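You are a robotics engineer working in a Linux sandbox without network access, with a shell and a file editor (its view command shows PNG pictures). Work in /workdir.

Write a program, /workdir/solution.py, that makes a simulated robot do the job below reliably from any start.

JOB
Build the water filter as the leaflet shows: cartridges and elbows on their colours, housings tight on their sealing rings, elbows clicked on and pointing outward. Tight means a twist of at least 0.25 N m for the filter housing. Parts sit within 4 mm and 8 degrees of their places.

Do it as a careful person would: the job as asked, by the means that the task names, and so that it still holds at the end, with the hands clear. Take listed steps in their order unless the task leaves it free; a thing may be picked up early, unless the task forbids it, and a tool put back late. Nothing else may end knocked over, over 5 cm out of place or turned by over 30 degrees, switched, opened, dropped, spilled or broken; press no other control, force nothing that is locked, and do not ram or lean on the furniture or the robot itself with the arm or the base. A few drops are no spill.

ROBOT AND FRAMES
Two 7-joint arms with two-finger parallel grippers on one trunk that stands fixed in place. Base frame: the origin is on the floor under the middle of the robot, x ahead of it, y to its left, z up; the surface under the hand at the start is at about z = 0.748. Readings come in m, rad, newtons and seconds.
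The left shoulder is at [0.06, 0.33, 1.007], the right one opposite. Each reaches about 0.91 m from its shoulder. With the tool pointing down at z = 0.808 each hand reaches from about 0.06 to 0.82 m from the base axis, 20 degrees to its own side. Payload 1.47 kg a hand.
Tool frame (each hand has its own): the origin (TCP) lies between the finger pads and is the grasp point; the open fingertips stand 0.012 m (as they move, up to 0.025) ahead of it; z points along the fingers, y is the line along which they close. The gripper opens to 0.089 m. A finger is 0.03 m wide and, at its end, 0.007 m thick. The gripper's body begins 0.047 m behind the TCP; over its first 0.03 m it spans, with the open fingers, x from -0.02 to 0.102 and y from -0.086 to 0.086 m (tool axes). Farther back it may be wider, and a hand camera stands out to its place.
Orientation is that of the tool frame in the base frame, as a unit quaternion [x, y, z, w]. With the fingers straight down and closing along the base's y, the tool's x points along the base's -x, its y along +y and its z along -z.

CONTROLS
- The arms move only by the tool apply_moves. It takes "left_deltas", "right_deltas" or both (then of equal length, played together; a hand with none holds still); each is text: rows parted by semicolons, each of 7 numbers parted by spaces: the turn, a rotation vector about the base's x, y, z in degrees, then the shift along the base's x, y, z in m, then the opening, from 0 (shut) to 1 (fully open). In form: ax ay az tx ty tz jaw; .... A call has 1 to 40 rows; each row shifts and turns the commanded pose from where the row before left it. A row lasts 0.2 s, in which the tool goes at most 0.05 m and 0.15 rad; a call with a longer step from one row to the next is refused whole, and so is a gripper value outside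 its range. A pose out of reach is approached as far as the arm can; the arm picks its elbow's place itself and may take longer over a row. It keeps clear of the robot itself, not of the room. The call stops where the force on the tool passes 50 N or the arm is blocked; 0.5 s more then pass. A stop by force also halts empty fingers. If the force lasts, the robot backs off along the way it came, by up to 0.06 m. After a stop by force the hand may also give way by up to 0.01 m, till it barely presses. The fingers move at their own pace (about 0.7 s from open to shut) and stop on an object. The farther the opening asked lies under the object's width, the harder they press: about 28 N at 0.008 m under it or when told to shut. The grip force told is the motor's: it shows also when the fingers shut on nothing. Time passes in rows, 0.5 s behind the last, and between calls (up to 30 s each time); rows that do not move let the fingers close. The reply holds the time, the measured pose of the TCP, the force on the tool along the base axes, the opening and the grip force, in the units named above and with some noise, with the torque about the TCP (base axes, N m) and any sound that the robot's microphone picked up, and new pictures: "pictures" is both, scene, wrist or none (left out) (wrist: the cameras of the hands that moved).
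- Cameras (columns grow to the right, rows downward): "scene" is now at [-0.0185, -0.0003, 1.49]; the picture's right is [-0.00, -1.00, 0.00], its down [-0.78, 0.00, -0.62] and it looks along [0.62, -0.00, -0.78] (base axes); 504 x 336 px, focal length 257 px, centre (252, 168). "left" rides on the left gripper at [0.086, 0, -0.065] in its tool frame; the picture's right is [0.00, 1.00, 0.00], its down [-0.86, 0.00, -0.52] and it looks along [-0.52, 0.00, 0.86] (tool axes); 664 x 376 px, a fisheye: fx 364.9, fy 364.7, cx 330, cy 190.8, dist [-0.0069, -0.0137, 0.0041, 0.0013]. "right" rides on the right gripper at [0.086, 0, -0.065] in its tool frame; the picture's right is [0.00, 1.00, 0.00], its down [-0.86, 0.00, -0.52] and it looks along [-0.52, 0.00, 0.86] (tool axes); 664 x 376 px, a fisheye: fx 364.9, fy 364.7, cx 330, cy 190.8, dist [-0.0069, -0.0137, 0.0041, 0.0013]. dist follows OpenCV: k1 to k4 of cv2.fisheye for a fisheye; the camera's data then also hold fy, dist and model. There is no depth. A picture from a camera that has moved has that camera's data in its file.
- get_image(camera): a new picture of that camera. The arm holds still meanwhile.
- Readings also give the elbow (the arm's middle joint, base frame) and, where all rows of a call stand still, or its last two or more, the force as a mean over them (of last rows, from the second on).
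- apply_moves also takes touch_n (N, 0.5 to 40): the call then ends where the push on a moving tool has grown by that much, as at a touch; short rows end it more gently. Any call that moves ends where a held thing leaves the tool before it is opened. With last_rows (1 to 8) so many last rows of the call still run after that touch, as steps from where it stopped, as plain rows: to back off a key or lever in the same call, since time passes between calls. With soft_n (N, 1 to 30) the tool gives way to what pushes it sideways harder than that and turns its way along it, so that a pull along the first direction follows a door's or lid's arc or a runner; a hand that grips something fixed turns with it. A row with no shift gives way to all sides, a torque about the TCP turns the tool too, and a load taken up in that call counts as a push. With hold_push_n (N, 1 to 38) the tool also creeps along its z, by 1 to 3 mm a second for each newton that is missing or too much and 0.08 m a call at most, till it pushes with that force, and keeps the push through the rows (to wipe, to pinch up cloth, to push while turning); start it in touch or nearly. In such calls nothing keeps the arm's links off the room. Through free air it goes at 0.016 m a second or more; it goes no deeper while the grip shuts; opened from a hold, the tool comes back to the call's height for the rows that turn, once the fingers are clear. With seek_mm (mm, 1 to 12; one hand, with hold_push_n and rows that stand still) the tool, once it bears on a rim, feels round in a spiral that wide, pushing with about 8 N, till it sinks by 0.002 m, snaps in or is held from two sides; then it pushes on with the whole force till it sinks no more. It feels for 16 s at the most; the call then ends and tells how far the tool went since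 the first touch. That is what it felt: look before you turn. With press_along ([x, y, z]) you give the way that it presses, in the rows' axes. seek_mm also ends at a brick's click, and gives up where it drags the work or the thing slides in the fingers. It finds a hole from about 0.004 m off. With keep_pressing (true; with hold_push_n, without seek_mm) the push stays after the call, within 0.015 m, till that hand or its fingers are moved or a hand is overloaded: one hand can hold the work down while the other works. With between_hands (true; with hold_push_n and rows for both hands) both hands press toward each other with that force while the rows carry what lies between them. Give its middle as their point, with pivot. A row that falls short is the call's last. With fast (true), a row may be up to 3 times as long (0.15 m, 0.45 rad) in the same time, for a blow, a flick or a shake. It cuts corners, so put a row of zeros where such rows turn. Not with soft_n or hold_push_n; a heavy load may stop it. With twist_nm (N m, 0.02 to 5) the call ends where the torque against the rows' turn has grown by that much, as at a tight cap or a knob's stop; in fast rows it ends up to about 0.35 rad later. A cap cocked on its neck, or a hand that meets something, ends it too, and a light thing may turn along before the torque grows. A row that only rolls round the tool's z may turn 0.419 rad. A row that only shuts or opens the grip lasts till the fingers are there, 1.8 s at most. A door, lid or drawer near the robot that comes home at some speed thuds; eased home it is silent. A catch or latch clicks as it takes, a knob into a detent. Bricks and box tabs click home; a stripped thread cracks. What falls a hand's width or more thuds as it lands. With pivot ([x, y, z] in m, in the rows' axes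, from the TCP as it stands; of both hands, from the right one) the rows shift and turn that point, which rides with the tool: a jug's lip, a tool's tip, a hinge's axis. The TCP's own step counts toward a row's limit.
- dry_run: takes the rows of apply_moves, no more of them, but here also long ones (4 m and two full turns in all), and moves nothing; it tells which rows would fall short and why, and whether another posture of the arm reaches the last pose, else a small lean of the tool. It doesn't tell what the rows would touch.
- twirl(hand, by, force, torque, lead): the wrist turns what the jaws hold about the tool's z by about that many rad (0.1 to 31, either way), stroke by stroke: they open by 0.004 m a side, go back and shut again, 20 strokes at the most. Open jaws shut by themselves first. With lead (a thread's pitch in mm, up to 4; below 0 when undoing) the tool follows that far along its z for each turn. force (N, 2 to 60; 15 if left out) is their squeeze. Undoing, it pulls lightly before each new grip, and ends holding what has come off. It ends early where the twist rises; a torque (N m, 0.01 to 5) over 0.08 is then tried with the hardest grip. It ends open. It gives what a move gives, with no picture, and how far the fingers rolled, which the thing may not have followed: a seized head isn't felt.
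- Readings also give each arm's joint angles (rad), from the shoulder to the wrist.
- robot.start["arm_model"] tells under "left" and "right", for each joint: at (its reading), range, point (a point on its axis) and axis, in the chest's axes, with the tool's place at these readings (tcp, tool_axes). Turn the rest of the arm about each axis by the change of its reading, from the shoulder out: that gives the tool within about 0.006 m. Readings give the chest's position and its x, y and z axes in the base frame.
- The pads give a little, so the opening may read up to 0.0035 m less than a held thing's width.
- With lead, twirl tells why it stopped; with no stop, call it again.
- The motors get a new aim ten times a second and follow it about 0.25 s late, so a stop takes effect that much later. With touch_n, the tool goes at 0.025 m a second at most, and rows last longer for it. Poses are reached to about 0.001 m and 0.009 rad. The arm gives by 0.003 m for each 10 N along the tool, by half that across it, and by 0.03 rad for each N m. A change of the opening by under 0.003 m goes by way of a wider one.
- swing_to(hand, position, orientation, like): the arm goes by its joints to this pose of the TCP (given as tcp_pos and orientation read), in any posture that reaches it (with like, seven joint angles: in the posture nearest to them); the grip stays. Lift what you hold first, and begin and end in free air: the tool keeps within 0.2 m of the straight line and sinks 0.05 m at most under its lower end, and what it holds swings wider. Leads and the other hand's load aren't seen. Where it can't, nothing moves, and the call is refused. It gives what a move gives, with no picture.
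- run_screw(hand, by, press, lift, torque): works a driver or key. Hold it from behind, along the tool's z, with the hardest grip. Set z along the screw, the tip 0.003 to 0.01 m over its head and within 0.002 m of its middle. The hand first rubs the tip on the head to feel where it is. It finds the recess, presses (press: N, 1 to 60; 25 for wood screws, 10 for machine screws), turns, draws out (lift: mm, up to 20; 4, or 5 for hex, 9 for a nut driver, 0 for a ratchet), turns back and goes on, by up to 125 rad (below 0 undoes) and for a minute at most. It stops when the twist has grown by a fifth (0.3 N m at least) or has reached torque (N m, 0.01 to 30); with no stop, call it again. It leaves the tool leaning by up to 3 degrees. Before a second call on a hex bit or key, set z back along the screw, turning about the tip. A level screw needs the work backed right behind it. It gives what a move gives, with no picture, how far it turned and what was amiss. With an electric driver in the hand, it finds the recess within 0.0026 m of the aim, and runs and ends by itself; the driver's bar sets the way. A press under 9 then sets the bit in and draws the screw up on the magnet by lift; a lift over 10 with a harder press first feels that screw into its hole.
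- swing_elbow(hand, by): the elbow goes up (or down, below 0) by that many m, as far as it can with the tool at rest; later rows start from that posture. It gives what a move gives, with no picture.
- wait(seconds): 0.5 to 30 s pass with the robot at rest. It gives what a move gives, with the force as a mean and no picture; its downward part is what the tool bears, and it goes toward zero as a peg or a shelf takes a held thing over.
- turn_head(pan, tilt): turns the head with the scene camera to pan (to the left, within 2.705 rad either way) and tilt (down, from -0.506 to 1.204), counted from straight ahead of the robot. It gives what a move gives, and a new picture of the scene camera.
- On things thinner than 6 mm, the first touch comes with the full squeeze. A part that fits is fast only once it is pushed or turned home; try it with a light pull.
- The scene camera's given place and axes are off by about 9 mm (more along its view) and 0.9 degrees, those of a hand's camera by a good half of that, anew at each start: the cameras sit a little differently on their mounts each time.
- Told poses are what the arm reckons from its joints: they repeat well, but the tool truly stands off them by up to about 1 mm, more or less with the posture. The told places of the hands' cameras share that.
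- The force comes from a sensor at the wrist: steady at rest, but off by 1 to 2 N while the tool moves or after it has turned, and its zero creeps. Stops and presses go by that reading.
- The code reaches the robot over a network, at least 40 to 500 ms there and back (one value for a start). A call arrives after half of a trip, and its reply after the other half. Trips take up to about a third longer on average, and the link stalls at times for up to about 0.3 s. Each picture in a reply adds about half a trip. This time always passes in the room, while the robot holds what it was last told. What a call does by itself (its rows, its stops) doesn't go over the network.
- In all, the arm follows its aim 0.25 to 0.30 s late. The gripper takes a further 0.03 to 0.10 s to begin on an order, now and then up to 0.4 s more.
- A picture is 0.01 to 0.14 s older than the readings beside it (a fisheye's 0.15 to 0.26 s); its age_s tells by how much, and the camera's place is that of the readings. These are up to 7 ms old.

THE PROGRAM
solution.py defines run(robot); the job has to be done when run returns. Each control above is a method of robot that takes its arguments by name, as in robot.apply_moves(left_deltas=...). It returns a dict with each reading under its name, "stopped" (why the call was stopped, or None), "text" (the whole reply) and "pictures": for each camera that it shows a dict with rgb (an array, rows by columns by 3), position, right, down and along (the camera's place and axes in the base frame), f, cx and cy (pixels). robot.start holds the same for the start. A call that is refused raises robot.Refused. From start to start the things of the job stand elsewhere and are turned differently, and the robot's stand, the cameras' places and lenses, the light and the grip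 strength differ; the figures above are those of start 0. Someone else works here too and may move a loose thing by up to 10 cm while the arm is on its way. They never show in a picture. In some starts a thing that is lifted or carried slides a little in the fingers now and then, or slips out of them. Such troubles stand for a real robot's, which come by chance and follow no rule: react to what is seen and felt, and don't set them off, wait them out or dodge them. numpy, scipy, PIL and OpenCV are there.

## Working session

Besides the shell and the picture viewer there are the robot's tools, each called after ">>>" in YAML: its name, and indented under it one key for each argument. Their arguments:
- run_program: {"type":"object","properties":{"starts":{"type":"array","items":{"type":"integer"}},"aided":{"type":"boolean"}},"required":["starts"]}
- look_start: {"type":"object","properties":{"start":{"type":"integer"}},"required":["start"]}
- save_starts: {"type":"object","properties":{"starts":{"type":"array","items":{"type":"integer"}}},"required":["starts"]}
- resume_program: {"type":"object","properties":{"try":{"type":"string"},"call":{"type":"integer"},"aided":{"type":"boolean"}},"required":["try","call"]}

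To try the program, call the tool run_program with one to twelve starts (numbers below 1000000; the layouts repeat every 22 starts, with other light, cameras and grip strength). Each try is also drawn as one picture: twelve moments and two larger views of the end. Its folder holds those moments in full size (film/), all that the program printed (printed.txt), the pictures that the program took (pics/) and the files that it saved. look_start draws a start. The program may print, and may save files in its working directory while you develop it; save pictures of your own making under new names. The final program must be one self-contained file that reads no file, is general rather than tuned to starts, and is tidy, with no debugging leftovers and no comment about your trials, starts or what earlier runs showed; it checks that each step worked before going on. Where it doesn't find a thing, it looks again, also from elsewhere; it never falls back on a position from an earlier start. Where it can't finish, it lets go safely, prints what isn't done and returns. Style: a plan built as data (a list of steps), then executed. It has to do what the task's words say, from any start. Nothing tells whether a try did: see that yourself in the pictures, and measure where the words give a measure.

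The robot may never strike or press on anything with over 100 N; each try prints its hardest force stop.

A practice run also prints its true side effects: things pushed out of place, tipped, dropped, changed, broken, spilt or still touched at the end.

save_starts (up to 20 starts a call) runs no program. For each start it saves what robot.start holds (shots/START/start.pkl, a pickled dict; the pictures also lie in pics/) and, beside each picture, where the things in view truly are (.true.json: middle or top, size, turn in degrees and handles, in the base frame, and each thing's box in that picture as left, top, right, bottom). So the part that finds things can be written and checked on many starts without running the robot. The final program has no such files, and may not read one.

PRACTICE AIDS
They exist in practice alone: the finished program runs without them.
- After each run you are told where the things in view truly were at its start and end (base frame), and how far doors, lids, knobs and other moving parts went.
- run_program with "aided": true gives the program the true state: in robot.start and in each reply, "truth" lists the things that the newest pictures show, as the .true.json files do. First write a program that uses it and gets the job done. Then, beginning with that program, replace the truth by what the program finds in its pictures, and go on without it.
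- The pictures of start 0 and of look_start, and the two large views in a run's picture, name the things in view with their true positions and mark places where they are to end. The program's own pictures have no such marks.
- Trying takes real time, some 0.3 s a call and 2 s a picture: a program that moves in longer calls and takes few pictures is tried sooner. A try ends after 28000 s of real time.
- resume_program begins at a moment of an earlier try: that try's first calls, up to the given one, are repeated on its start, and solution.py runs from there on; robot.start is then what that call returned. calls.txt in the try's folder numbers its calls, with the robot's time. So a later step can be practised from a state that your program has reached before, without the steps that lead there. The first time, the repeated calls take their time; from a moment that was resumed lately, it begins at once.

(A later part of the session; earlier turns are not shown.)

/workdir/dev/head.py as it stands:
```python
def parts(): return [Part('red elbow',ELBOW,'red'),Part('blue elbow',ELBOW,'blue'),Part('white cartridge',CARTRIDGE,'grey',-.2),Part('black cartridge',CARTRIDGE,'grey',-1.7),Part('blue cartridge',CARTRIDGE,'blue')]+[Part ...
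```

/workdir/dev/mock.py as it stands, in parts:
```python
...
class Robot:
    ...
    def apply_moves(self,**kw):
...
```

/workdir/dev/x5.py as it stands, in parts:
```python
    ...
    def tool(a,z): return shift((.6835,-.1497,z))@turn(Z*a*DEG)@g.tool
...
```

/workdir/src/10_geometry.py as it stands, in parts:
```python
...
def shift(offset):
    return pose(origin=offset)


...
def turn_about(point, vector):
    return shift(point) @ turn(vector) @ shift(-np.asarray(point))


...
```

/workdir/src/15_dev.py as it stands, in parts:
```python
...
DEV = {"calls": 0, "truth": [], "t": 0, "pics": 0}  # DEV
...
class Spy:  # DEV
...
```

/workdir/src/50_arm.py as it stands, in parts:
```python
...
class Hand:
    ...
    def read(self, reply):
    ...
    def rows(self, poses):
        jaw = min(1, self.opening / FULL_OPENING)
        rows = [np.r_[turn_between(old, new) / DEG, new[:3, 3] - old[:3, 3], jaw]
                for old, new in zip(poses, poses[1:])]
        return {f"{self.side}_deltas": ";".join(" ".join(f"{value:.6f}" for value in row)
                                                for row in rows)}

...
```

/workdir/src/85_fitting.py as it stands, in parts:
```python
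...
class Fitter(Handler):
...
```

```bash
cd /workdir; cat src/85_fitting.py src/90_plan.py; cat dev/build.py dev/ed.py dev/s.sh dev/sb.sh dev/rp.py dev/head.py dev/x7.py
```

```text
# ---------------------------------------------------------------------------
# Fitting the parts on the base
# ---------------------------------------------------------------------------

# Heights of a part's lower end above the top of the base: where it is home, where it meets
# the rim of its seat, and where it is brought to.
HOME = {ELBOW: 0.0025, RING: 0.0, CARTRIDGE: 0.0005, HOUSING: 0.0045}
RIM = {ELBOW: 0.017, RING: 0.0175, CARTRIDGE: 0.0236, HOUSING: 0.0175}
ABOVE = {ELBOW: 0.032, RING: 0.036, CARTRIDGE: 0.038, HOUSING: 0.096}
ON_BOARD = (0.004, 0.004, 0.001, 0.004, 0.004, 0.02)
SEATED = (0.001, 0.001, 0.001, 0.01, 0.01, 0.1)
ASKEW = (0.003, 0.003, 0.006, 0.2, 0.2, 0.2)
PITCH = 0.004
RUNNING, TIGHTENING = (0.06, 0.15), (0.015, 0.38)   # turn of a row, and twist that ends a stroke


class Fitter(Handler):
    def sight_base(self, view):
        """Refine the base's pose in a close view; returns it as that view shows it."""
        scene = self.scene
        score, frame = refine(BASE.shape, scene.base, [view], ON_BOARD, scene.hiders(BASE), CLOSE,
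                              tries=12)
        t = true_of("base", frame[:3, 3])  # DEV
        log("sight base", score, 1000 * (frame[:3, 3] - scene.base[:3, 3]), turn_between(scene.base, frame) / DEG, t and f"TRUE err {np.round(1000 * (frame[:3, 3] - t['centre'] - 0.006 * Z), 1)} {t['centre']} {t['yaw']}")  # DEV
        scene.base_known = score > FOUND
        if not scene.base_known:
            raise Setback("the filter base was not seen where it was expected")
        scene.move_base(frame)
        return frame

    def bring(self, part, place):
        kind = part.kind
        goals = [self.scene.base @ place @ shift(Z * (HOME[kind] + 0.008))]
        if kind is CARTRIDGE:
            goals.append(goals[0] @ upside_down(kind.height))
        self.fetch(part, goals, ABOVE[kind] - HOME[kind] - 0.008)
        if (self.hand.tool @ self.in_hand)[2, 2] < 0:
            self.in_hand = self.in_hand @ upside_down(kind.height)

    def line_up(self, place, height):
        """Bring the held part to that height over a place, as pictures that hold both show them.

        Returns the tool pose at which the part would be level with the top of the base."""
        for _ in range(3):
            seat = self.sight_base(self.inspect()) @ place
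            tool = self.tool_for(levelled(seat, seat[2, 3] + height))
            way = apart(self.hand.tool, tool)
            log("line up", 1000 * (tool[:3, 3] - self.hand.tool[:3, 3]))  # DEV
            self.hand.go(tool, pace=0.3, within=0.002)
            if way < 0.004:
                break
        return shift(-Z * height) @ tool

    def lower(self, place):
        """Lower the held part until it bears, feeling for the opening if it meets the rim."""
        hand, part = self.hand, self.held
        rim = RIM[part.kind]
        for _ in range(2):
            bottom = self.line_up(place, rim + 0.004)
            hand.feel(bottom, 3, 0.0015)
            log("lowered", part.name, hand.tool[2, 3] - bottom[2, 3])  # DEV
            if hand.tool[2, 3] - bottom[2, 3] > rim - 0.003 and part.kind is not RING:
                hand.press([hand.aim] * 3, 5, seek_mm=4)
                log("sought", part.name, hand.tool[2, 3] - bottom[2, 3])  # DEV
            if hand.tool[2, 3] - bottom[2, 3] < rim - 0.002:
                return
            hand.go(shift(Z * 0.008) @ hand.aim)
        raise Setback(f"the {part.name} did not go over the rim of its seat")

    def examine(self, part, place):
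        """Find the pose of a part that was let go on its place."""
        view, kind = self.hand.look(), part.kind
        base = self.sight_base(view)
        rated = [rate(kind, part.colour, base @ place @ shift(Z * (HOME[kind] + rise)), [view],
                      self.scene.hiders(part), spread, reaches=CLOSE, tries=tries)
                 for rise, spread, tries in ((0, SEATED, 32), (0.006, ASKEW, 120))]
        score, frame = rated[int(rated[1][0] > rated[0][0] + 0.06)]
        part.frame = self.scene.base @ inverse(base) @ frame
        part.known = score > 0.75 * FOUND or part.seat is not None
        off = inverse(base @ place @ shift(Z * HOME[kind])) @ frame  # DEV
        log("VERIFY", part.name, rated[0][0], rated[1][0], 1000 * off[:3, 3], turn_between(pose(), off) / DEG, truth_error(part, frame))  # DEV

    def is_home(self, part, place):
        off = inverse(self.scene.base @ place @ shift(Z * HOME[part.kind])) @ part.frame
        angle = angle_between(off[:3, 2], Z) if part.kind.round else length(turn_between(pose(), off))
        return part.known and length(off[:3, 3]) < 0.0035 and angle < 6 * DEG

    def accept(self, part, place):
        if not self.is_home(part, place):
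            raise Setback(f"the {part.name} was not seen home on its place")
        part.seat = place @ shift(Z * HOME[part.kind])

    def slip_on(self, part, place):
        """Put a ring round its neck, or a cartridge on its post."""
        if not self.is_home(part, place):
            self.bring(part, place)
            self.lower(place)
            self.let_go()
            self.examine(part, place)
        self.accept(part, place)

    def click_on(self, part, place):
        """Press an elbow on its spigot, try it with a light pull and swivel it outward."""
        if part.seat is None:
            self.bring(part, place)
            self.lower(place)
        else:
            self.take(part, first_leg(self.hands, self.scene, part, [part.frame], 0))
        hand, part.seat = self.hand, None
        for force in (15, 20, 26):
            hand.press([hand.aim] * 10, force)
            if "snap" in hand.heard:
                break
        if not hand.feel(shift(Z * 0.005) @ hand.aim, 3, 0.0007):
            raise Setback(f"the {part.name} came off at a light pull")
        part.seat = place @ shift(Z * HOME[ELBOW])
        for _ in range(3):
            seat = self.sight_base(self.inspect()) @ place
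            angle = turn_between(hand.tool @ self.in_hand, seat)[2]
            if abs(angle) < 2.5 * DEG:
                break
            hand.go(turn_about(seat[:3, 3], Z * angle) @ hand.aim, pace=0.3)
        self.let_go()
        self.examine(part, place)
        self.accept(part, place)

    def screw_on(self, part, place):
        """Put a housing over its cartridge and screw it down on the ring."""
        if part.seat is None:
            self.bring(part, place)
            bottom = self.line_up(place, ABOVE[HOUSING] - 0.002)
            if self.hand.feel(shift(Z * (RIM[HOUSING] + 0.006)) @ bottom, 4, 0.005):
                raise Setback(f"the {part.name} met something on its way over the cartridge")
            self.lower(place)
            self.let_go()
            part.seat = place @ shift(Z * HOME[HOUSING])
        self.turn_until_tight(part)
        self.examine(part, place)
        self.accept(part, place)

    def turn_until_tight(self, part):
        """Run a housing down stroke by stroke, then tighten it slowly with a new grip."""
        frame = self.scene.base @ part.seat
        hand, first, sweep = best_stroke(self.hands, self.scene, part, frame)

        def at(angle):
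            return shift(-Z * PITCH * angle / (2 * np.pi)) @ turn_about(frame[:3, 3], -Z * angle) @ first

        self.use(hand)
        hand.opening = loose = 2 * HOUSING.radius + SLACK
        self.travel(backed(first, HOVER))
        hand.feel(first, 5, 0.005)
        if apart(hand.tool, first) > 0.003:
            hand.shunned.append(first)
            raise Setback(f"the fingers did not get round the {part.name}")
        turned, stops = 0, 0
        while stops < 2 and turned < 7 * np.pi:
            step, twist = TIGHTENING if stops else RUNNING
            hand.go(first)
            hand.grip(0)
            stopped = hand.press([at(angle) for angle in np.arange(step, 0.6 if stops else sweep, step)],
                                 4, twist_nm=twist)
            stops = stops + 1 if "torque" in (stopped or "") else 0
            angle = sweep / 2 - turn_between(at(sweep / 2), hand.tool)[2]
            turned += max(angle, 0.3)
            hand.grip(loose)
            hand.play([at(back) for back in np.linspace(angle, 0, int(abs(angle) / 0.11) + 2)])
        log("turned", turned / DEG)  # DEV
        hand.go(backed(first, HOVER), pace=0.5)
        if stops < 2:
            raise Setback(f"the {part.name} turned without getting tight")


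# ---------------------------------------------------------------------------
# The plan, in the leaflet's order, and its execution
# ---------------------------------------------------------------------------

ATTEMPTS = 6


@dataclass
class Step:
    skill: object
    part: str           # parts of the same name can stand in for each other
    place: np.ndarray
    where: str


def list_parts():
    return [Part("red elbow", ELBOW, "red"), Part("blue elbow", ELBOW, "blue"),
            Part("white cartridge", CARTRIDGE, "grey", -0.2),
            Part("black cartridge", CARTRIDGE, "grey", -1.7),
            Part("blue cartridge", CARTRIDGE, "blue"),
            *(Part("ring", RING, "dark line") for _ in NECKS),
            *(Part("housing", HOUSING, "pale") for _ in NECKS)]


def make_plan():
    plan = [Step(Fitter.click_on, f"{colour} elbow", place, f"{colour} spigot")
            for colour, place in SPIGOTS.items()]
    plan += [Step(Fitter.slip_on, "ring", place, f"{colour} neck") for colour, place in NECKS.items()]
    plan += [Step(Fitter.slip_on, f"{colour} cartridge", place, f"{colour} neck")
             for colour, place in NECKS.items()]
    plan += [Step(Fitter.screw_on, "housing", NECKS[colour], f"{colour} neck")
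             for colour in ("black", "white", "blue")]
    return plan


def attempt(worker, step):
    """Try a step until it works or the attempts are used up; returns whether it worked."""
    log("=====", step.part, step.where)  # DEV
    DEV["watch"] = step.part.split()[-1]  # DEV
    part = None
    for _ in range(ATTEMPTS):
        try:
            worker.recover()
            if part is None or part.seat is None:
                part = worker.choose(step.part, step.place)
            step.skill(worker, part, step.place)
            return True
        except Setback as setback:
            print(f"{step.part} on the {step.where}: {setback}")
            log("SETBACK", setback)  # DEV
    return False


def run(robot):
    robot = Spy(robot)  # DEV
    worker, plan, undone = Fitter(robot, list_parts()), make_plan(), []
    DEV["worker"] = worker  # DEV
    if "RESUME" in globals(): dev_restore(worker, RESUME); worker.get_to_know = lambda: 0; plan = plan[RESUME["step"]:]  # DEV
    if "RESUME" in globals(): Hand.unwind = lambda self: 0  # DEV
    for hand in worker.hands:
        hand.unwind()
    worker.get_to_know()
    for step in plan:
        DEV["step"] = 11 - len(plan) + [s is step for s in plan].index(True)  # DEV
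        if any(other.where == step.where for other in undone) or not attempt(worker, step):
            undone.append(step)
    worker.recover()
    worker.travel(worker.hand.parking)
    for step in undone:
        print(f"Not done: {step.part} on the {step.where}")
    if not undone:
        print("The water filter is built.")
import glob,sys,re,pickle,base64
def text(): return ''.join(open(f).read() for f in sorted(glob.glob('/workdir/src/[0-9]*.py')))
def states(run):
    out=[]
    with open(f'/workdir/runs/{run}/states.pkl','rb') as f:
        while True:
            try: out.append(pickle.load(f))
            except EOFError: return out
GUARD='''
_run=run
def run(robot):
    import traceback
    try: _run(robot)
    except Exception as e: log(traceback.format_exc()); print("CRASH",repr(e)[:150])
'''
if __name__=='__main__':
    a=sys.argv[1:]; t=text()
    if a==['final']:
        t=''.join(l for l in t.splitlines(True) if not l.rstrip().endswith('# DEV')); t=re.sub(r'\n{4,}','\n\n\n',t)
    else:
        for f in a:
            if '@' in f:
                run,c=f.split('@'); d=[d for d in states(run) if d['calls']==int(c)][-1]
                t+=f"\nRESUME=pickle.loads(base64.b64decode({base64.b64encode(pickle.dumps(d))!r}))\n"
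            else: t+=open(f).read()
        t+=GUARD
    compile(t,'solution.py','exec'); open('/workdir/solution.py','w').write(t)
def sub(f,a,b):
    import glob
    f=glob.glob(f'/workdir/src/{f}*.py')[0]; t=open(f).read(); assert t.count(a)==1,(f,a,t.count(a)); open(f,'w').write(t.replace(a,b))
def between(f,a,b,new):
    import glob
    f=glob.glob(f'/workdir/src/{f}*.py')[0]; t=open(f).read(); assert t.count(a)==1,(f,a,t.count(a)); i=t.index(a); j=t.index(b,i+1) if b else len(t); open(f,'w').write(t[:i]+new+t[j:])
#!/bin/bash
/workdir/dev/show.sh $1 $2 $3 ${4:-230} | sed -E 's/\{touch_n: ([0-9.]+)\}/f\1/; s/twist_nm/tw/; s/hold_push_n/hp/; s/TRUE err/E/; s/stopped in row ([0-9]+) \([a-z]+ hand\):/STOP \1/; s/ Mz -?0.0[012]? / /; s/([^0-9])0\.([0-9])/\1.\2/g; s/[a-z]+ hand out of reach,approached as far as the arm can/OOR/; s/the torque grew by the amount asked/TQ/'
#!/bin/bash
# setbacks with call numbers
for r in "$@"; do for d in /workdir/runs/$r*; do echo -n "$(basename $d): "; awk '/^  #/{c=substr($1,2)+0} /^SETBACK/{s=$0; sub(/SETBACK (the )?/,"",s); sub(/stopped in row.*left the tool.*/,"SLIP",s); sub(/was not /,"!",s); printf "%d %s; ",c,substr(s,1,26)}' $d/log.txt; echo; done; done
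from S import *
import json,common,types,build,sys,glob,time
np.set_printoptions(suppress=True,linewidth=200,precision=1)
cv2.setNumThreads(1)
parts=list_parts
_st=common.load(0); _c={}
def states(run):
    if run not in _c: _c[run]=build.states(run)
    return _c[run]
def at(run,call):
    """worker and view for the get_image that is call number `call`"""
    S=states(run); i=[i for i,d in enumerate(S) if d['calls']==call][-1]; d=S[i]
    w=Fitter(types.SimpleNamespace(start=_st),parts()); dev_restore(w,d); h=w.hand; h.tool,h.width=d['tool'],d['width']
    fs=[f for f in sorted(glob.glob(f'/workdir/runs/{run}/pics/*.png'),key=lambda f:int(f.split('/')[-1].split('_')[0])) if 'scene' not in f]; f=fs[i-len(S)][:-4]; assert h.side in f; pic=json.load(open(f+'.json')); pic['rgb']=cv2.imread(f+'.png')[...,::-1]
    DEV['truth']=d['truth']+(S[i+1]['truth'] if w.held is None and i+1<len(S) and False else [])
    v=View(pic,h.tool,h.width,h.camera); h.look=lambda:v
    return w,v
def events(run,*words):
    L=open(f'/workdir/runs/{run}/log.txt').read().splitlines(); c=None; out=[]
    for l in L:
        if l.endswith('get_image'): c=int(l.split()[0][1:])
        elif all(x in l for x in words) and not l.startswith('  #'): out.append((run,c,l))
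    return out
def overlay(v,shape,frame,hiders=(),label='',**k):
    im=draw(Sight(v,shape,lambda x:inverse(v.frame)@frame,hiders),None,**k); cv2.putText(im,label,(2,12),0,.45,(0,255,255),1); return im
def runs(n): return sorted(p.split('/')[-1] for p in glob.glob(f'/workdir/runs/{n:03d}_*'))

def parts(): return [Part('red elbow',ELBOW,'red'),Part('blue elbow',ELBOW,'blue'),Part('white cartridge',CARTRIDGE,'grey',-.2),Part('black cartridge',CARTRIDGE,'grey',-1.7),Part('blue cartridge',CARTRIDGE,'blue')]+[Part('ring',RING,'dark line') for _ in range(3)]+[Part('housing',HOUSING,'pale') for _ in range(3)]
def run(robot):
    hand=Hand(robot,'left'); hand.unwind(); r=Hand(robot,'right'); r.unwind(); r.go(r.parking)
    def rep(n,g): print(n,np.round(1000*(hand.tool-g)[:3,3],1),np.round(turn_between(g,hand.tool)/DEG,1),np.round(hand.reply['left_joint angles'],2),round(hand.reply['t'],1))
    for p,tilt,half in(((.6826,.0422,.93),0,90),((.6,.15,.93),0,90),((.72,.04,.93),20,40)):
        g=pinch(.059,-tilt*DEG,Z*0,(0,.014),True).tool
        at=lambda a:shift(p)@turn(Z*(a-25)*DEG)@inverse(turn(Z*0))@pinch(.059,tilt*DEG,Z*0,(0,.014),True).tool
        hand.go(at(half)); rep('start',at(half))
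        s=1
        for step,tail in((3,0),(6.5,0),(6.5,2),(1.5,0)):
            hand.play([at(a) for a in np.linspace(s*half,0,int(half/step)+2)]+[at(0)]*tail); rep((step,tail),at(0)); hand.aim=at(0); s=-s
            hand.go(at(s*half)); rep('go',at(s*half))
```

```bash
cd /workdir; cat dev/show.sh; ls runs | tail -14; dev/sb.sh 016 | cut -c1-700; grep -n "stroke" runs/016_*29*/log.txt | head; ls runs/016_*29*/
```

```text
#!/bin/bash
# show.sh run from to  (call numbers)
awk -v a=$2 -v b=$3 '/^  #/{c=substr($1,2)+0} c>=a&&c<=b' /workdir/runs/$1/log.txt | grep -vE "get_image|^(left|right|chest|head|t:)" | sed -E "s/ +/ /g; s/, /,/g; s/\[ /[/g; s/ \]/]/g; s/'//g; s/ ez [0-9.]+//; s/stopped in row ([0-9]+) \([a-z]+ hand\): the force on the tool changed by as much as was asked/TOUCH \1/; s/,press_along: \[0,0,-1\]//; s/ M \[[^]]*,([-0-9.]+)\]/ Mz \1/; s/ t[0-9]+ / /" | sed -E '/^ #/!s/(\.[0-9]{3})[0-9]+/\1/g' | cut -c1-${4:-200}
015_start7
016_start22
016_start23
016_start24
016_start25
016_start26
016_start27
016_start28
016_start29
016_start30
016_start31
016_start32
016_start33
017_start22
016_start22: 72 red elbow !seen home on it; 75 fingers did not get round ; 77 red elbow !seen where it w; 79 red elbow !seen where it w; 81 red elbow !seen where it w; 83 red elbow !seen where it w; 193 filter base !seen where it; 268 housing turned without get; 
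016_start23: 47 red elbow did not meet the; 76 blue elbow !made out betwe; 82 a move was refused: row 1 ; 84 a move was refused: row 1 ; 162 black cartridge !seen wher; 262 housing !seen where it was; 268 housing !seen where it was; 274 housing !seen where it was; 280 housing !seen where it was; 286 housing !seen where it was; 292 housing !seen where it was; 
016_start24: 
016_start25: 157 left arm fell short of a p; 161 black cartridge did not me; 362 housing turned without get; 448 housing turned without get; 532 housing turned without get; 615 housing turned without get; 
016_start26: 222 left hand SLIP; 
016_start27: 65 blue elbow !made out betwe; 71 a move was refused: row 1 ; 86 blue elbow !made out betwe; 91 fingers did not get round ; 93 blue elbow !seen where it ; 95 blue elbow !seen where it ; 127 ring !seen home on its pla; 187 ring !made out between the; 241 ring !seen home on its pla; 287 no ring was found; 337 no ring was found; 387 no ring was found; 437 no ring was found; 487 no ring was found; 537 no ring was found; 587 no ring was found; 637 no ring was found; 687 no ring was found; 807 filter base !seen where it; 
016_start28: 35 red elbow !made out betwee; 74 blue elbow !made out betwe; 87 blue elbow !made out betwe; 93 blue elbow !seen where it ; 106 blue elbow !made out betwe; 112 a move was refused: row 1 ; 114 a move was refused: row 1 ; 265 right arm fell short of a ; 266 right arm fell short of a ; 
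016_start29: 
016_start30: 31 left hand SLIP; 49 right hand SLIP; 83 red elbow did not go over ; 90 a move was refused: row 1 ; 122 red elbow !seen home on it; 124 red elbow !seen where it w; 144 blue elbow !made out betwe; 150 blue elbow !seen where it ; 163 blue elbow !made out betwe; 169 blue elbow !seen where it ; 181 blue elbow !made out betwe; 182 right hand SLIP; 217 left arm fell short of a p; 228 left arm fell short of a p; 257 ring !made out between the; 264 ring !seen where it was ex; 337 no way was found to bring ; 339 white cartridge !seen wher; 348 left hand SLIP; 413 no way was found to bring ; 506 right arm fell short of a ; 516 filter base !seen where it; 530 filter base !seen where it; 5
016_start31: 90 ring !seen home on its pla; 
016_start32: 46 red elbow !made out betwee; 53 a move was refused: row 1 ; 189 filter base !seen where it; 336 housing turned without get; 
016_start33: 128 ring !seen home on its pla; 174 no ring was found; 271 no way was found to bring ; 331 no way was found to bring ; 376 right hand SLIP; 422 no ring was found; 533 left hand SLIP; 646 no way was found to bring ; 727 left hand SLIP; 799 housing stood elsewhere th; 865 housing did not meet the g; 975 no way was found to bring ; 1022 left arm fell short of a p; 1023 left arm fell short of a p; 1024 left arm fell short of a p; 1025 left arm fell short of a p; 1026 left arm fell short of a p; 1027 left arm fell short of a p; 
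299:stroke -1.122 right 0 180
376:stroke -1.268 left 0 180
464:stroke -0.8995 right 0 180
calls.txt
film
film.png
log.txt
pics
printed.txt
solution.py
states.pkl
```

```bash
cd /workdir; sed -n 299,345p runs/016_start29/log.txt | cut -c1-260 | sed -E "s/, 'press_along': \[0, 0, -1\]//"; sed -n 1,3p runs/016_start29/calls.txt | cut -c1-300
```

```text
stroke -1.122 right 0 180
  #171 t470 r n40  p [0.6786, -0.0605, 0.9352] F [-0.1, 0.0, -0.2] M [0.03, -0.01, 0.02] w 0.0692 0 ez 1.1   T[0.682, -0.059, 0.858] 0/-166
  #172 t471 r n3  p [0.6806, -0.0589, 0.9363] F [-0.2, -0.1, -0.1] M [0.04, -0.04, -0.01] w 0.0692 0 ez 1.1   T[0.682, -0.059, 0.858] 0/-166
  #173 t474 r n11 {'touch_n': 5} p [0.6809, -0.0581, 0.8913] F [0.0, 0.0, 0.1] M [0.0, 0.0, 0.0] w 0.0692 0.1 ez 1.08   T[0.682, -0.059, 0.858] 0/-166
  #174 t475 r n5  p [0.6809, -0.0581, 0.8915] F [0.0, -0.1, 0.1] M [0.0, -0.01, 0.01] w 0.0692 0 ez 1.08   T[0.682, -0.059, 0.858] 0/-166
  #175 t477 r n2  p [0.6816, -0.0578, 0.8919] F [3.6, 1.1, 0.1] M [0.01, 0.03, 0.03] w 0.0584 27.3 ez 1.08   T[0.682, -0.059, 0.858] 0/-166
  #176 t485 r n40 {'hold_push_n': 4, 'twist_nm': 0.15} p [0.6836, -0.0601, 0.8906] F [3.7, -2.8, 3.8] M [-0.04, -0.15, 0.05] w 0.0584 27.5 ez 1.1   T[0.682, -0.059, 0.856] 0/56
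  #177 t488 r n12 {'hold_push_n': 4, 'twist_nm': 0.15} p [0.6818, -0.0607, 0.8905] F [7.9, -3.8, 3.7] M [-0.06, 0.13, -0.02] w 0.0584 27.5 ez 1.1   T[0.681, -0.059, 0.856] 0/14
  #178 t491 r n2  p [0.6826, -0.0609, 0.8901] F [0.1, -0.1, 0.2] M [0.02, 0.01, 0.0] w 0.0687 0 ez 1.1   T[0.682, -0.059, 0.856] 0/14
  #179 t498 r n30  p [0.6763, -0.0537, 0.8884] F [0.0, 0.0, 0.2] M [-0.01, 0.01, 0.01] w 0.0687 0 ez 1.09   T[0.682, -0.059, 0.857] 0/104
  #180 t499 r n5  p [0.6811, -0.0582, 0.8919] F [0.1, -0.1, 0.1] M [0.0, 0.03, 0.01] w 0.0687 0.1 ez 1.09   T[0.682, -0.059, 0.857] 0/104
  #181 t500 r n2  p [0.6815, -0.058, 0.8923] F [0.2, -0.2, 0.1] M [0.0, 0.01, 0.01] w 0.0588 27.7 ez 1.09   T[0.682, -0.059, 0.857] 0/104
  #182 t509 r n40 {'hold_push_n': 4, 'twist_nm': 0.15} p [0.6831, -0.0599, 0.8906] F [2.5, -0.9, 3.5] M [-0.05, -0.08, 0.05] w 0.0588 27.5 ez 1.1   T[0.682, -0.059, 0.855] 0/-34
  #183 t512 r n12 {'hold_push_n': 4, 'twist_nm': 0.15} p [0.6823, -0.0605, 0.8899] F [5.4, -2.4, 3.5] M [-0.01, -0.08, 0.04] w 0.0588 27.9 ez 1.11   T[0.682, -0.059, 0.855] 0/-75
  #184 t514 r n2  p [0.6823, -0.0605, 0.89] F [0.0, 0.0, 0.2] M [-0.01, 0.01, 0.01] w 0.0687 0 ez 1.11   T[0.682, -0.059, 0.855] 0/-75
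  #185 t520 r n30  p [0.6768, -0.0542, 0.889] F [-0.1, 0.0, 0.0] M [0.0, -0.02, -0.01] w 0.0687 0 ez 1.09   T[0.682, -0.059, 0.856] 0/1
  #186 t522 r n5  p [0.6811, -0.0587, 0.8917] F [0.1, 0.1, 0.0] M [-0.03, 0.02, 0.0] w 0.0687 0.1 ez 1.09   T[0.682, -0.059, 0.856] 0/1
  #187 t523 r n2  p [0.6816, -0.0585, 0.8922] F [-0.1, -0.2, 0.2] M [0.03, -0.03, 0.0] w 0.0588 27.7 ez 1.09   T[0.682, -0.059, 0.856] 0/1
  #188 t532 r n40 {'hold_push_n': 4, 'twist_nm': 0.15} p [0.6828, -0.0595, 0.8906] F [2.4, -1.1, 3.0] M [-0.08, -0.17, 0.03] w 0.0588 27.6 ez 1.1   T[0.682, -0.059, 0.854] 0/-137
  #189 t534 r n12 {'hold_push_n': 4, 'twist_nm': 0.15} p [0.6821, -0.06, 0.8901] F [4.8, -2.3, 4.5] M [-0.23, 0.24, 0.04] w 0.0588 27.6 ez 1.11   T[0.682, -0.059, 0.854] 0/-179
  #190 t536 r n2  p [0.6822, -0.06, 0.8901] F [0.0, 0.1, 0.1] M [-0.03, -0.02, 0.0] w 0.0692 0 ez 1.11   T[0.682, -0.059, 0.854] 0/-179
  #191 t543 r n30  p [0.6778, -0.0552, 0.8898] F [0.1, 0.2, 0.1] M [-0.04, 0.01, 0.0] w 0.0692 0 ez 1.09   T[0.682, -0.059, 0.854] 0/-163
  #192 t544 r n5  p [0.6812, -0.058, 0.8907] F [-0.1, 0.1, 0.0] M [-0.03, -0.02, -0.01] w 0.0692 0 ez 1.09   T[0.682, -0.059, 0.854] 0/-163
  #193 t546 r n2  p [0.6816, -0.0577, 0.8925] F [0.8, 0.8, 2.5] M [-0.07, 0.02, 0.01] w 0.0588 28 ez 1.09   T[0.682, -0.059, 0.854] 0/-163
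  #194 t555 r n40 {'hold_push_n': 4, 'twist_nm': 0.15} p [0.6829, -0.06, 0.8907] F [6.1, 0.4, 3.1] M [-0.07, -0.18, 0.04] w 0.0588 27.3 ez 1.11   T[0.682, -0.059, 0.853] 0/59
  #195 t558 r n12 {'hold_push_n': 4, 'twist_nm': 0.15} p [0.6823, -0.0604, 0.8905] F [3.7, -4.7, 5.4] M [-0.06, 0.09, 0.02] w 0.0588 27.6 ez 1.11   T[0.682, -0.059, 0.852] 0/17
  #196 t560 r n2  p [0.6824, -0.0605, 0.8905] F [-0.1, 0.2, 0.1] M [-0.04, -0.02, 0.0] w 0.0692 0.1 ez 1.11   T[0.682, -0.059, 0.852] 0/17
  #197 t566 r n30  p [0.6767, -0.0547, 0.8899] F [-0.1, 0.2, 0.1] M [-0.05, -0.02, -0.01] w 0.0692 0 ez 1.09   T[0.682, -0.059, 0.853] 0/80
  #198 t568 r n5  p [0.6811, -0.0582, 0.8919] F [0.0, 0.0, 0.0] M [-0.02, 0.0, 0.01] w 0.0692 0 ez 1.09   T[0.682, -0.059, 0.853] 0/80
  #199 t570 r n2  p [0.6815, -0.0581, 0.8922] F [-0.1, 0.1, 0.0] M [-0.03, -0.02, 0.01] w 0.0588 27.8 ez 1.09   T[0.682, -0.059, 0.853] 0/80
  #200 t578 r n40 {'hold_push_n': 4, 'twist_nm': 0.15} p [0.6825, -0.0598, 0.8905] F [1.4, -1.4, 2.8] M [-0.08, -0.18, 0.03] w 0.0584 27.6 ez 1.11   T[0.682, -0.059, 0.851] 0/-57
  #201 t581 r n12 {'hold_push_n': 4, 'twist_nm': 0.15} p [0.682, -0.0601, 0.89] F [3.6, -1.6, 1.2] M [0.01, -0.51, 0.02] w 0.0584 27.1 ez 1.11   T[0.682, -0.059, 0.851] 0/-98
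  #202 t583 r n2  p [0.682, -0.0601, 0.8899] F [-0.2, 0.0, 0.2] M [-0.01, -0.04, 0.0] w 0.0687 0 ez 1.11   T[0.682, -0.059, 0.851] 0/-98
  #203 t590 r n30  p [0.6779, -0.0545, 0.8901] F [-0.2, 0.0, 0.1] M [0.0, -0.02, 0.0] w 0.0687 0 ez 1.09   T[0.682, -0.059, 0.851] 0/-49
  #204 t591 r n5  p [0.6807, -0.0582, 0.8912] F [0.0, 0.0, 0.1] M [-0.01, 0.0, 0.0] w 0.0687 0 ez 1.09   T[0.682, -0.059, 0.851] 0/-49
  #205 t593 r n2  p [0.6815, -0.0579, 0.8916] F [-1.4, -0.7, 0.2] M [0.3, -0.49, 0.03] w 0.0588 27.8 ez 1.09   T[0.682, -0.059, 0.851] 0/-49
  #206 t601 r n40 {'hold_push_n': 4, 'twist_nm': 0.15} p [0.6824, -0.0595, 0.89] F [0.0, 2.0, 1.2] M [-0.69, 0.14, -0.16] w 0.0588 27.7 ez 1.11 stopped in row 37 (right hand): the torque grew by the amount asked  T[0.682, -0.059, 0.8
  #207 t602 r n2  p [0.6824, -0.0595, 0.89] F [0.0, -0.1, 0.2] M [-0.02, -0.01, 0.0] w 0.0692 0.1 ez 1.11   T[0.682, -0.059, 0.85] 0/-170
  #208 t607 r n21  p [0.6812, -0.0575, 0.8927] F [0.0, -0.1, -0.1] M [-0.01, 0.01, 0.0] w 0.0692 0 ez 1.09   T[0.682, -0.059, 0.85] 0/-170
  #209 t609 r n5  p [0.6814, -0.058, 0.8926] F [0.2, 0.0, 0.1] M [-0.01, 0.02, 0.0] w 0.0692 0 ez 1.09   T[0.682, -0.059, 0.85] 0/-170
  #210 t610 r n2  p [0.6816, -0.0592, 0.8923] F [-3.8, -5.8, 1.9] M [0.18, -0.13, -0.16] w 0.0584 27.5 ez 1.09   T[0.682, -0.059, 0.85] 0/-170
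  #211 t612 r n39 {'hold_push_n': 4, 'twist_nm': 0.38} p [0.6815, -0.059, 0.8921] F [1.7, -1.0, 0.8] M [-0.26, 0.51, -0.24] w 0.0584 27.3 ez 1.09 stopped in row 5 (right hand): the torque grew by the amount asked  T[0.682, -0.059, 0.
  #212 t614 r n2  p [0.6816, -0.0591, 0.8921] F [0.2, 0.1, 0.1] M [-0.03, 0.02, -0.01] w 0.0687 0.1 ez 1.09   T[0.682, -0.059, 0.85] 0/-172
  #213 t615 r n2  p [0.6807, -0.0582, 0.8915] F [0.0, -0.1, 0.1] M [-0.01, 0.0, -0.01] w 0.0687 0.1 ez 1.09   T[0.682, -0.059, 0.85] 0/-172
turned 1035
  #214 t617 r n7  p [0.6805, -0.0582, 0.9365] F [0.2, 0.0, 0.1] M [-0.02, 0.02, 0.0] w 0.0687 0.1 ez 1.1   T[0.682, -0.059, 0.85] 0/-172
  #215 get_image
1 1.8 s apply_moves
2 3.6 s apply_moves
3 10.4 s apply_moves
```

```bash
cd /workdir; dev/s.sh 016_start29 160 171; cat > dev/x8.py <<'E'

def run(robot):
    robot=Spy(robot); w=Fitter(robot,parts()); DEV['worker']=w; DEV['watch']='housing'
    hand=w.hands[1]; hand.opening=.069
    def rep(n): print(n,np.round(1000*(hand.tool[:3,3]-first[:3,3]),1),np.round(hand.reply['right_contact_force'],1),[l for l in hand.reply['text'].splitlines() if not l.startswith(('left','right_','chest','head','t:','truth'))][:4])
    first=hand.tool.copy(); ax=first[:3,3]+(0.001,0,0)
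    def at(a): return turn_about(ax,-Z*a)@first
    def raw(poses,**k):
        hand.read(robot.apply_moves(**hand.rows([hand.aim]+poses),**k)); hand.aim=poses[-1]
    for opts in (dict(hold_push_n=4,press_along=[0,0,-1],twist_nm=.15),dict(twist_nm=.15),dict(soft_n=2,twist_nm=.15)):
        print(opts)
        hand.opening=0; raw([first]*2); rep('grip')
        raw([at(a) for a in np.arange(1,41)*.06],**opts); rep('stroke')
        hand.opening=.069; raw([hand.aim]*2); rep('open')
        raw([hand.aim]*3); rep('still')
        raw([shift(Z*.001)@hand.aim]*3); rep('up1')
        raw([at(1.8),at(1.8)][:0]+[at(a) for a in np.linspace(2.4,1.2,12)]); rep('half')
        raw([at(a) for a in np.linspace(1.2,0,12)]); rep('back')
        raw([hand.aim]*3); rep('still')
E
python dev/build.py dev/head.py dev/x8.py
```

```text
 #160 r n2 p [.3936,-.0776,.7828] F [.0,.0,-.2] w .0588 27.4 T[.374,-.044,.777] 90/30
 #161 r n40 p [.6806,-.0619,.9825] F [.1,.1,-.6] w .0588 27.4 T[.68,-.057,.944] 0/-166
 #162 r n5 p [.6805,-.0613,.979] F [.2,.0,-.5] w .0588 27.8 T[.68,-.057,.94] 0/-166
inspect housing .688 [-1.9 2.1 -.5] [-.061 .081 .035] E [-1.3 .8 1.9] at [.68,-.057,.94] tilt 0/.1 yaw -166.0
sight base .641 [.747 .608 .005] [-.009 -.020 -.222] E [-1.4 1.6 0.] [.67,-.06,.79] -90.0
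line up [1.9 -2.2 -2.4]
 #164 r n5 p [.6824,-.0628,.9763] F [.2,.0,-.8] w .0588 28.3 T[.682,-.058,.937] 0/-166
 #165 r n17 f4 p [.6821,-.0624,.9059] F [.0,-.1,-.6] w .0588 27.4 T[.682,-.058,.867] 0/-166
inspect housing .443 [.095 -.160 .087] [-.062 .138 .035] E [-1.6 .6 1.7] at [.682,-.058,.867] tilt 0/.1 yaw -166.0
sight base .766 [.330 .243 .568] [-.020 -.040 -.007] E [-1.1 1.8 .6] [.67,-.06,.79] -90.0
line up [.412 -.849 -1.136]
 #167 r n5 p [.6822,-.0624,.9048] F [-.1,.1,-.6] w .0588 27.1 T[.682,-.058,.866] 0/-166
 #168 r n17 f3 p [.6826,-.0641,.8968] F [-1.0,-2.0,.1] w .0588 27.8 TOUCH 7 T[.682,-.059,.858] 0/-166
lowered housing .013
 #169 r n2 p [.6826,-.0632,.8968] F [.0,-.1,-.1] w .0692 0 T[.682,-.059,.858] 0/-166
 #170 r n7 p [.6824,-.0623,.9419] F [-.2,-.1,.0] w .0692 0 T[.682,-.059,.858] 0/-166
stroke -1.122 right 0 180
 #171 r n40 p [.6786,-.0605,.9352] F [-.1,.0,-.2] w .0692 0 T[.682,-.059,.858] 0/-166
```

>>> resume_program:
  try: "016_start29"
  call: 174
  aided: true

```text
start 29: the program ran to its end; ended at 540 s after 24 calls; force stops 0; side effects: none; picture: runs/018_start29/film.png
truly, at the start (base frame, m): filter base middle [0.67, -0.06, 0.79], turned -90.0 degrees; sealing ring middle [0.525, 0.03, 0.77], turned -90.0 degrees; white filter cartridge middle [0.5, 0.221, 0.8], turned 45.0 degrees; sealing ring middle [0.525, -0.06, 0.77], turned -90.0 degrees; black filter cartridge middle [0.608, 0.302, 0.788], turned -67.0 degrees; sealing ring middle [0.525, -0.15, 0.77], turned -90.0 degrees; blue filter cartridge middle [0.525, 0.108, 0.8], turned -69.0 degrees; filter housing middle [0.54, -0.376, 0.809], turned 57.0 degrees; filter housing middle [0.403, -0.26, 0.777], turned -85.0 degrees; filter housing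 middle [0.823, -0.389, 0.777], turned -109.0 degrees; red elbow connector middle [0.646, -0.271, 0.776], turned -77.0 degrees; blue elbow connector middle [0.44, -0.104, 0.764], turned 17.0 degrees; green draining board middle [0.62, -0.06, 0.758], turned -90.0 degrees; water filter leaflet middle [0.89, -0.066, 0.881], turned -90.0 degrees
truly, at the end (base frame, m): filter base middle [0.67, -0.059, 0.79], turned -90.0 degrees; sealing ring middle [0.682, 0.028, 0.798], turned -74.0 degrees; white filter cartridge middle [0.682, 0.029, 0.836], turned 45.0 degrees; sealing ring middle [0.682, -0.059, 0.798], turned -50.0 degrees; black filter cartridge middle [0.683, -0.059, 0.836], turned -57.0 degrees; sealing ring middle [0.682, -0.147, 0.798], turned -125.0 degrees; blue filter cartridge middle [0.682, -0.148, 0.836], turned -148.0 degrees; filter housing middle [0.54, -0.376, 0.809], turned 57.0 degrees; filter housing middle [0.682, -0.059, 0.853], turned 141.0 degrees; filter housing middle [0.823, -0.389, 0.777], turned -109.0 degrees; red elbow connector middle [0.652, 0.092, 0.816], turned -90.0 degrees; blue elbow connector middle [0.652, -0.211, 0.815], turned -90.0 degrees; green draining board middle [0.62, -0.06, 0.758], turned -90.0 degrees; water filter leaflet middle [0.89, -0.066, 0.881], turned -90.0 degrees
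stroke [ 2.8 -1.9 -1.3] [-2.4 -5.3  3.4] ["right joints allow a turn about the tool's z of: [1.745, -4.363]"]
open [ 2.8 -2.  -1.3] [0.  0.  0.2] ["right joints allow a turn about the tool's z of: [1.745, -4.363]"]
still [ 2.8 -2.  -1.3] [ 0.  -0.1  0.1] ["right joints allow a turn about the tool's z of: [1.745, -4.363]"]
up1 [ 2.   1.1 -2.3] [ 0.2 -0.1  0.3] ["right joints allow a turn about the tool's z of: [1.745, -4.363]"]
half [ 0.7  2.1 -3.6] [ 0.1 -0.1  0.2] ["right joints allow a turn about the tool's z of: [2.967, -3.142]"]
back [-0.2  0.3 -4. ] [0.1 0.  0.1] ["right joints allow a turn about the tool's z of: [4.189, -1.92]"]
still [-0.1  0.1 -3.9] [0.  0.  0.1] ["right joints allow a turn about the tool's z of: [4.189, -1.92]"]
{'twist_nm': 0.15}
grip [ 0.5  0.5 -3.4] [3.5 1.2 0.1] ["right joints allow a turn about the tool's z of: [4.189, -1.92]"]
stroke [ 3.  -1.8 -5. ] [-1.7 -5.3  0.1] ["right joints allow a turn about the tool's z of: [1.745, -4.363]"]
open [ 2.1  1.7 -4.2] [ 0.1 -0.1  0. ] ["right joints allow a turn about the tool's z of: [1.745, -4.363]"]
still [ 2.1  1.6 -4.2] [ 0.2  0.1 -0.1] ["right joints allow a turn about the tool's z of: [1.745, -4.363]"]
up1 [ 2.3  1.6 -2.9] [ 0.2 -0.2  0. ] ["right joints allow a turn about the tool's z of: [1.745, -4.363]"]
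half [ 0.5  2.3 -3.5] [ 0.  -0.1  0. ] ["right joints allow a turn about the tool's z of: [2.967, -3.142]"]
back [ 0.2  1.3 -2.9] [ 0.1  0.  -0.2] ["right joints allow a turn about the tool's z of: [4.189, -1.92]"]
still [ 0.2  1.2 -2.8] [ 0.1  0.1 -0.2] ["right joints allow a turn about the tool's z of: [4.189, -1.92]"]
{'soft_n': 2, 'twist_nm': 0.15}
grip [ 0.3  1.3 -2.7] [0.  0.  2.3] ["right joints allow a turn about the tool's z of: [4.189, -1.92]"]
stroke [ 3.6 -2.2 -4.6] [-2.  -2.9  0.1] ["right joints allow a turn about the tool's z of: [1.745, -4.363]"]
open [ 3.8 -1.2 -2.1] [0. 0. 0.] ["right joints allow a turn about the tool's z of: [1.745, -4.363]"]
still [ 3.7 -1.2 -2.4] [0.  0.  0.2] ["right joints allow a turn about the tool's z of: [1.745, -4.363]"]
up1 [ 3.7 -1.4 -1.3] [0.1 0.  0.1] ["right joints allow a turn about the tool's z of: [1.745, -4.363]"]
half [ 2.6 -1.1 -2.8] [0.1 0.  0.3] ["right joints allow a turn about the tool's z of: [2.967, -3.142]"]
back [ 1.3 -1.7 -2.7] [0.1 0.2 0.1] ["right joints allow a turn about the tool's z of: [4.189, -1.92]"]
still [ 1.5 -2.1 -2.9] [0.  0.1 0.2] ["right joints allow a turn about the tool's z of: [4.189, -1.92]"]
```

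```bash
cd /workdir/dev; export OMP_NUM_THREADS=1 OPENBLAS_NUM_THREADS=1; cat S.py | head -40; grep -n "def sheet" -A12 *.py | head -30; for r in ../runs/016_*; do awk -v r=$(basename $r) '/^  #/{c=substr($1,2)+0} /^inspect.*elbow/{print r,c,$0}' $r/log.txt; done | sed -E 's/ +/ /g; s/(\.[0-9]{2})[0-9]+/\1/g; s/016_start//; s/inspect //; s/ at \[[^]]*\]//; s/TRUE err/E/' | awk '$5<0.55'
```

```text
import glob as _g
OFFLINE=True
for _f in sorted(_g.glob('/workdir/src/[0-9]*.py')): exec(compile(open(_f).read(),_f,'exec'),globals())
def mkview(r,mount=np.eye(4),white=np.full(3,170.)):
    h=r['hand']; st=r['state']
    return View(r['pic'],pose(Rotation.from_quat(st[h+'_orientation']).as_matrix(),st[h+'_tcp_pos']),st[h+'_width'],Camera(mount,white))
def draw(sight,x,sc=3,crop=True,pad=20,gamma=0.7):
    sight.match(x,2)
    im=(255*(np.clip(sight.view.image,0,255)/255)**gamma).astype(np.uint8)[...,::-1]
    p=sight.pixels
    lo=np.maximum(p.min(0)-pad,0).astype(int) if crop and len(p) else np.zeros(2,int); hi=(p.max(0)+pad).astype(int) if crop and len(p) else np.array([664,376])
    im=cv2.resize(im[lo[1]:hi[1],lo[0]:hi[0]],None,fx=sc,fy=sc,interpolation=cv2.INTER_CUBIC)
    for q,o,w in zip(p,sight.offsets,sight.weights):
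        cv2.circle(im,tuple((((q-lo+0.5)*sc-0.5)*16).astype(int)),20,(0,255,0) if abs(o)<1 and w>0.5 else (0,0,255),-1,cv2.LINE_AA,4)
    return im
def sheet(ims,f='/workdir/dev/a.png',W=1800):
    rows=[[]];w=0
    for i in ims:
        if w+i.shape[1]>W and rows[-1]: rows.append([]);w=0
        rows[-1].append(i);w+=i.shape[1]
    W=max(sum(i.shape[1] for i in r) for r in rows)
    out=[]
    for r in rows:
        H=max(i.shape[0] for i in r); a=np.hstack([cv2.copyMakeBorder(i,0,H-i.shape[0],0,0,0) for i in r]); out.append(cv2.copyMakeBorder(a,0,0,0,W-a.shape[1],0))
    cv2.imwrite(f,np.vstack(out))
S.py:16:def sheet(ims,f='/workdir/dev/a.png',W=1800):
S.py-17-    rows=[[]];w=0
S.py-18-    for i in ims:
S.py-19-        if w+i.shape[1]>W and rows[-1]: rows.append([]);w=0
S.py-20-        rows[-1].append(i);w+=i.shape[1]
S.py-21-    W=max(sum(i.shape[1] for i in r) for r in rows)
S.py-22-    out=[]
S.py-23-    for r in rows:
S.py-24-        H=max(i.shape[0] for i in r); a=np.hstack([cv2.copyMakeBorder(i,0,H-i.shape[0],0,0,0) for i in r]); out.append(cv2.copyMakeBorder(a,0,0,0,W-a.shape[1],0))
S.py-25-    cv2.imwrite(f,np.vstack(out))
23 76 blue elbow 0.14 [-0.43 0.60 1.05] [-0.8 -2.4 -0.2] E [-3.5 -0.7 -0.1] tilt 0/2.4 yaw -40.0
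27 65 blue elbow 0.16 [-1.2 -0.4 0.5] [ 0.6 -1.8 7.3] E [-5.1 1.2 -0.2] tilt 0/1.8 yaw -48.0
27 86 blue elbow 0.15 [-0.26 -0.76 -0.28] [-0.10 -0.25 0.70] E [-4.2 -0.1 0.1] tilt 1/1.0 yaw -41.0
28 35 red elbow 0.15 [-0.30 0.07 0.12 ] [-0.04 -0.44 -0.60] E [-0.2 -0.5 1.3] tilt 0/0.3 yaw -89.0
28 74 blue elbow 0.15 [0.92 0.65 0.56] [-0.37 -0.30 -0.63] E [-0.5 -1.4 1.2] tilt 0/0.4 yaw -89.0
28 87 blue elbow 0.25 [-0.61 0.83 0.00] [-0.1 0.1 2.3] E [-3.5 -2.5 0.9] tilt 0/0.6 yaw -39.0
28 106 blue elbow 0.15 [-0.06 0.67 -0.34] [-0.3 -0.2 2.9] E [-3.8 -2.2 1.2] tilt 0/0.6 yaw -41.0
30 68 red elbow 0.43 [ 3.3 1.4 -1.4] [-0.8 -0.5 34.6] E [ 3.5 -1.3 0.9] tilt 179/1.1 yaw -90.0
30 70 red elbow 0.47 [ 1.4 0.1 -1.5] [-0.3 -1.5 0. ] E [3.4 1.6 3.4] tilt 178/1.7 yaw -55.0
30 76 red elbow 0.46 [ 0.53 -0.02 -0.40] [-0.64 -0.08 0.14] E [4. 1.6 2.9] tilt 177/0.8 yaw -56.0
30 78 red elbow 0.48 [ 0.47 0.25 -0.46 ] [-0.08 -0.62 0.91] E [3.9 2. 3.5] tilt 176/0.4 yaw -55.0
30 97 red elbow 0.47 [3.3 0.4 0. ] [ -0. -1.2 -33. ] E [-0.7 0.2 2.4] tilt 179/1.5 yaw -74.0
30 99 red elbow 0.43 [ 0.57 0.25 -0.64] [-0. -4.2 -6.2] E [-1. -0.5 2.4] tilt 179/4.0 yaw -108.0
30 101 red elbow 0.47 [-0.38 0.26 0.56] [ 1. -0.7 -7.1] E [-2.8 -0.9 1.8] tilt 175/0.8 yaw -113.0
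30 107 red elbow 0.45 [-0.06 0.05 -0.08] [ 0.1 -0.1 -1.5] E [-2.9 0.4 2.5] tilt 175/0.4 yaw -121.0
30 109 red elbow 0.47 [-0.05 0.21 0.43] [0.24 0.01 0.16] E [-3. 0. 2.2] tilt 174/0.4 yaw -122.0
30 117 red elbow 0.38 [ 4.9 -0.8 -1.7] [-1.2 2.5 6.6] E [0.7 2.7 2.5] tilt 166/4.7 yaw -122.0
30 119 red elbow 0.37 [ 1.07 0.10 -1.17] [-0.31 -1.04 0.17] E [1.1 2.6 3.5] tilt 166/3.7 yaw -116.0
30 144 blue elbow 0.15 [ 1.5 -0.7 0.4] [-0.32 0.01 0.82] E [-2.7 0.1 0.8] tilt 0/0.2 yaw -38.0
30 163 blue elbow 0.16 [ 1.06 -0.33 0.05] [-0.2 0. 2.8] E [-2.6 0.4 0.4] tilt 0/0.1 yaw -40.0
30 181 blue elbow 0.28 [ 1.09 -1.06 0.35] [0. 0.2 1.5] E [-2.9 -0.1 1. ] tilt 0/0.1 yaw -39.0
32 46 red elbow 0.15 [ 1.8 -0.9 -0.3] [-0.17 -0.00 0.10] E [-1.1 0.8 0.5] tilt 1/0.8 yaw -90.0
```

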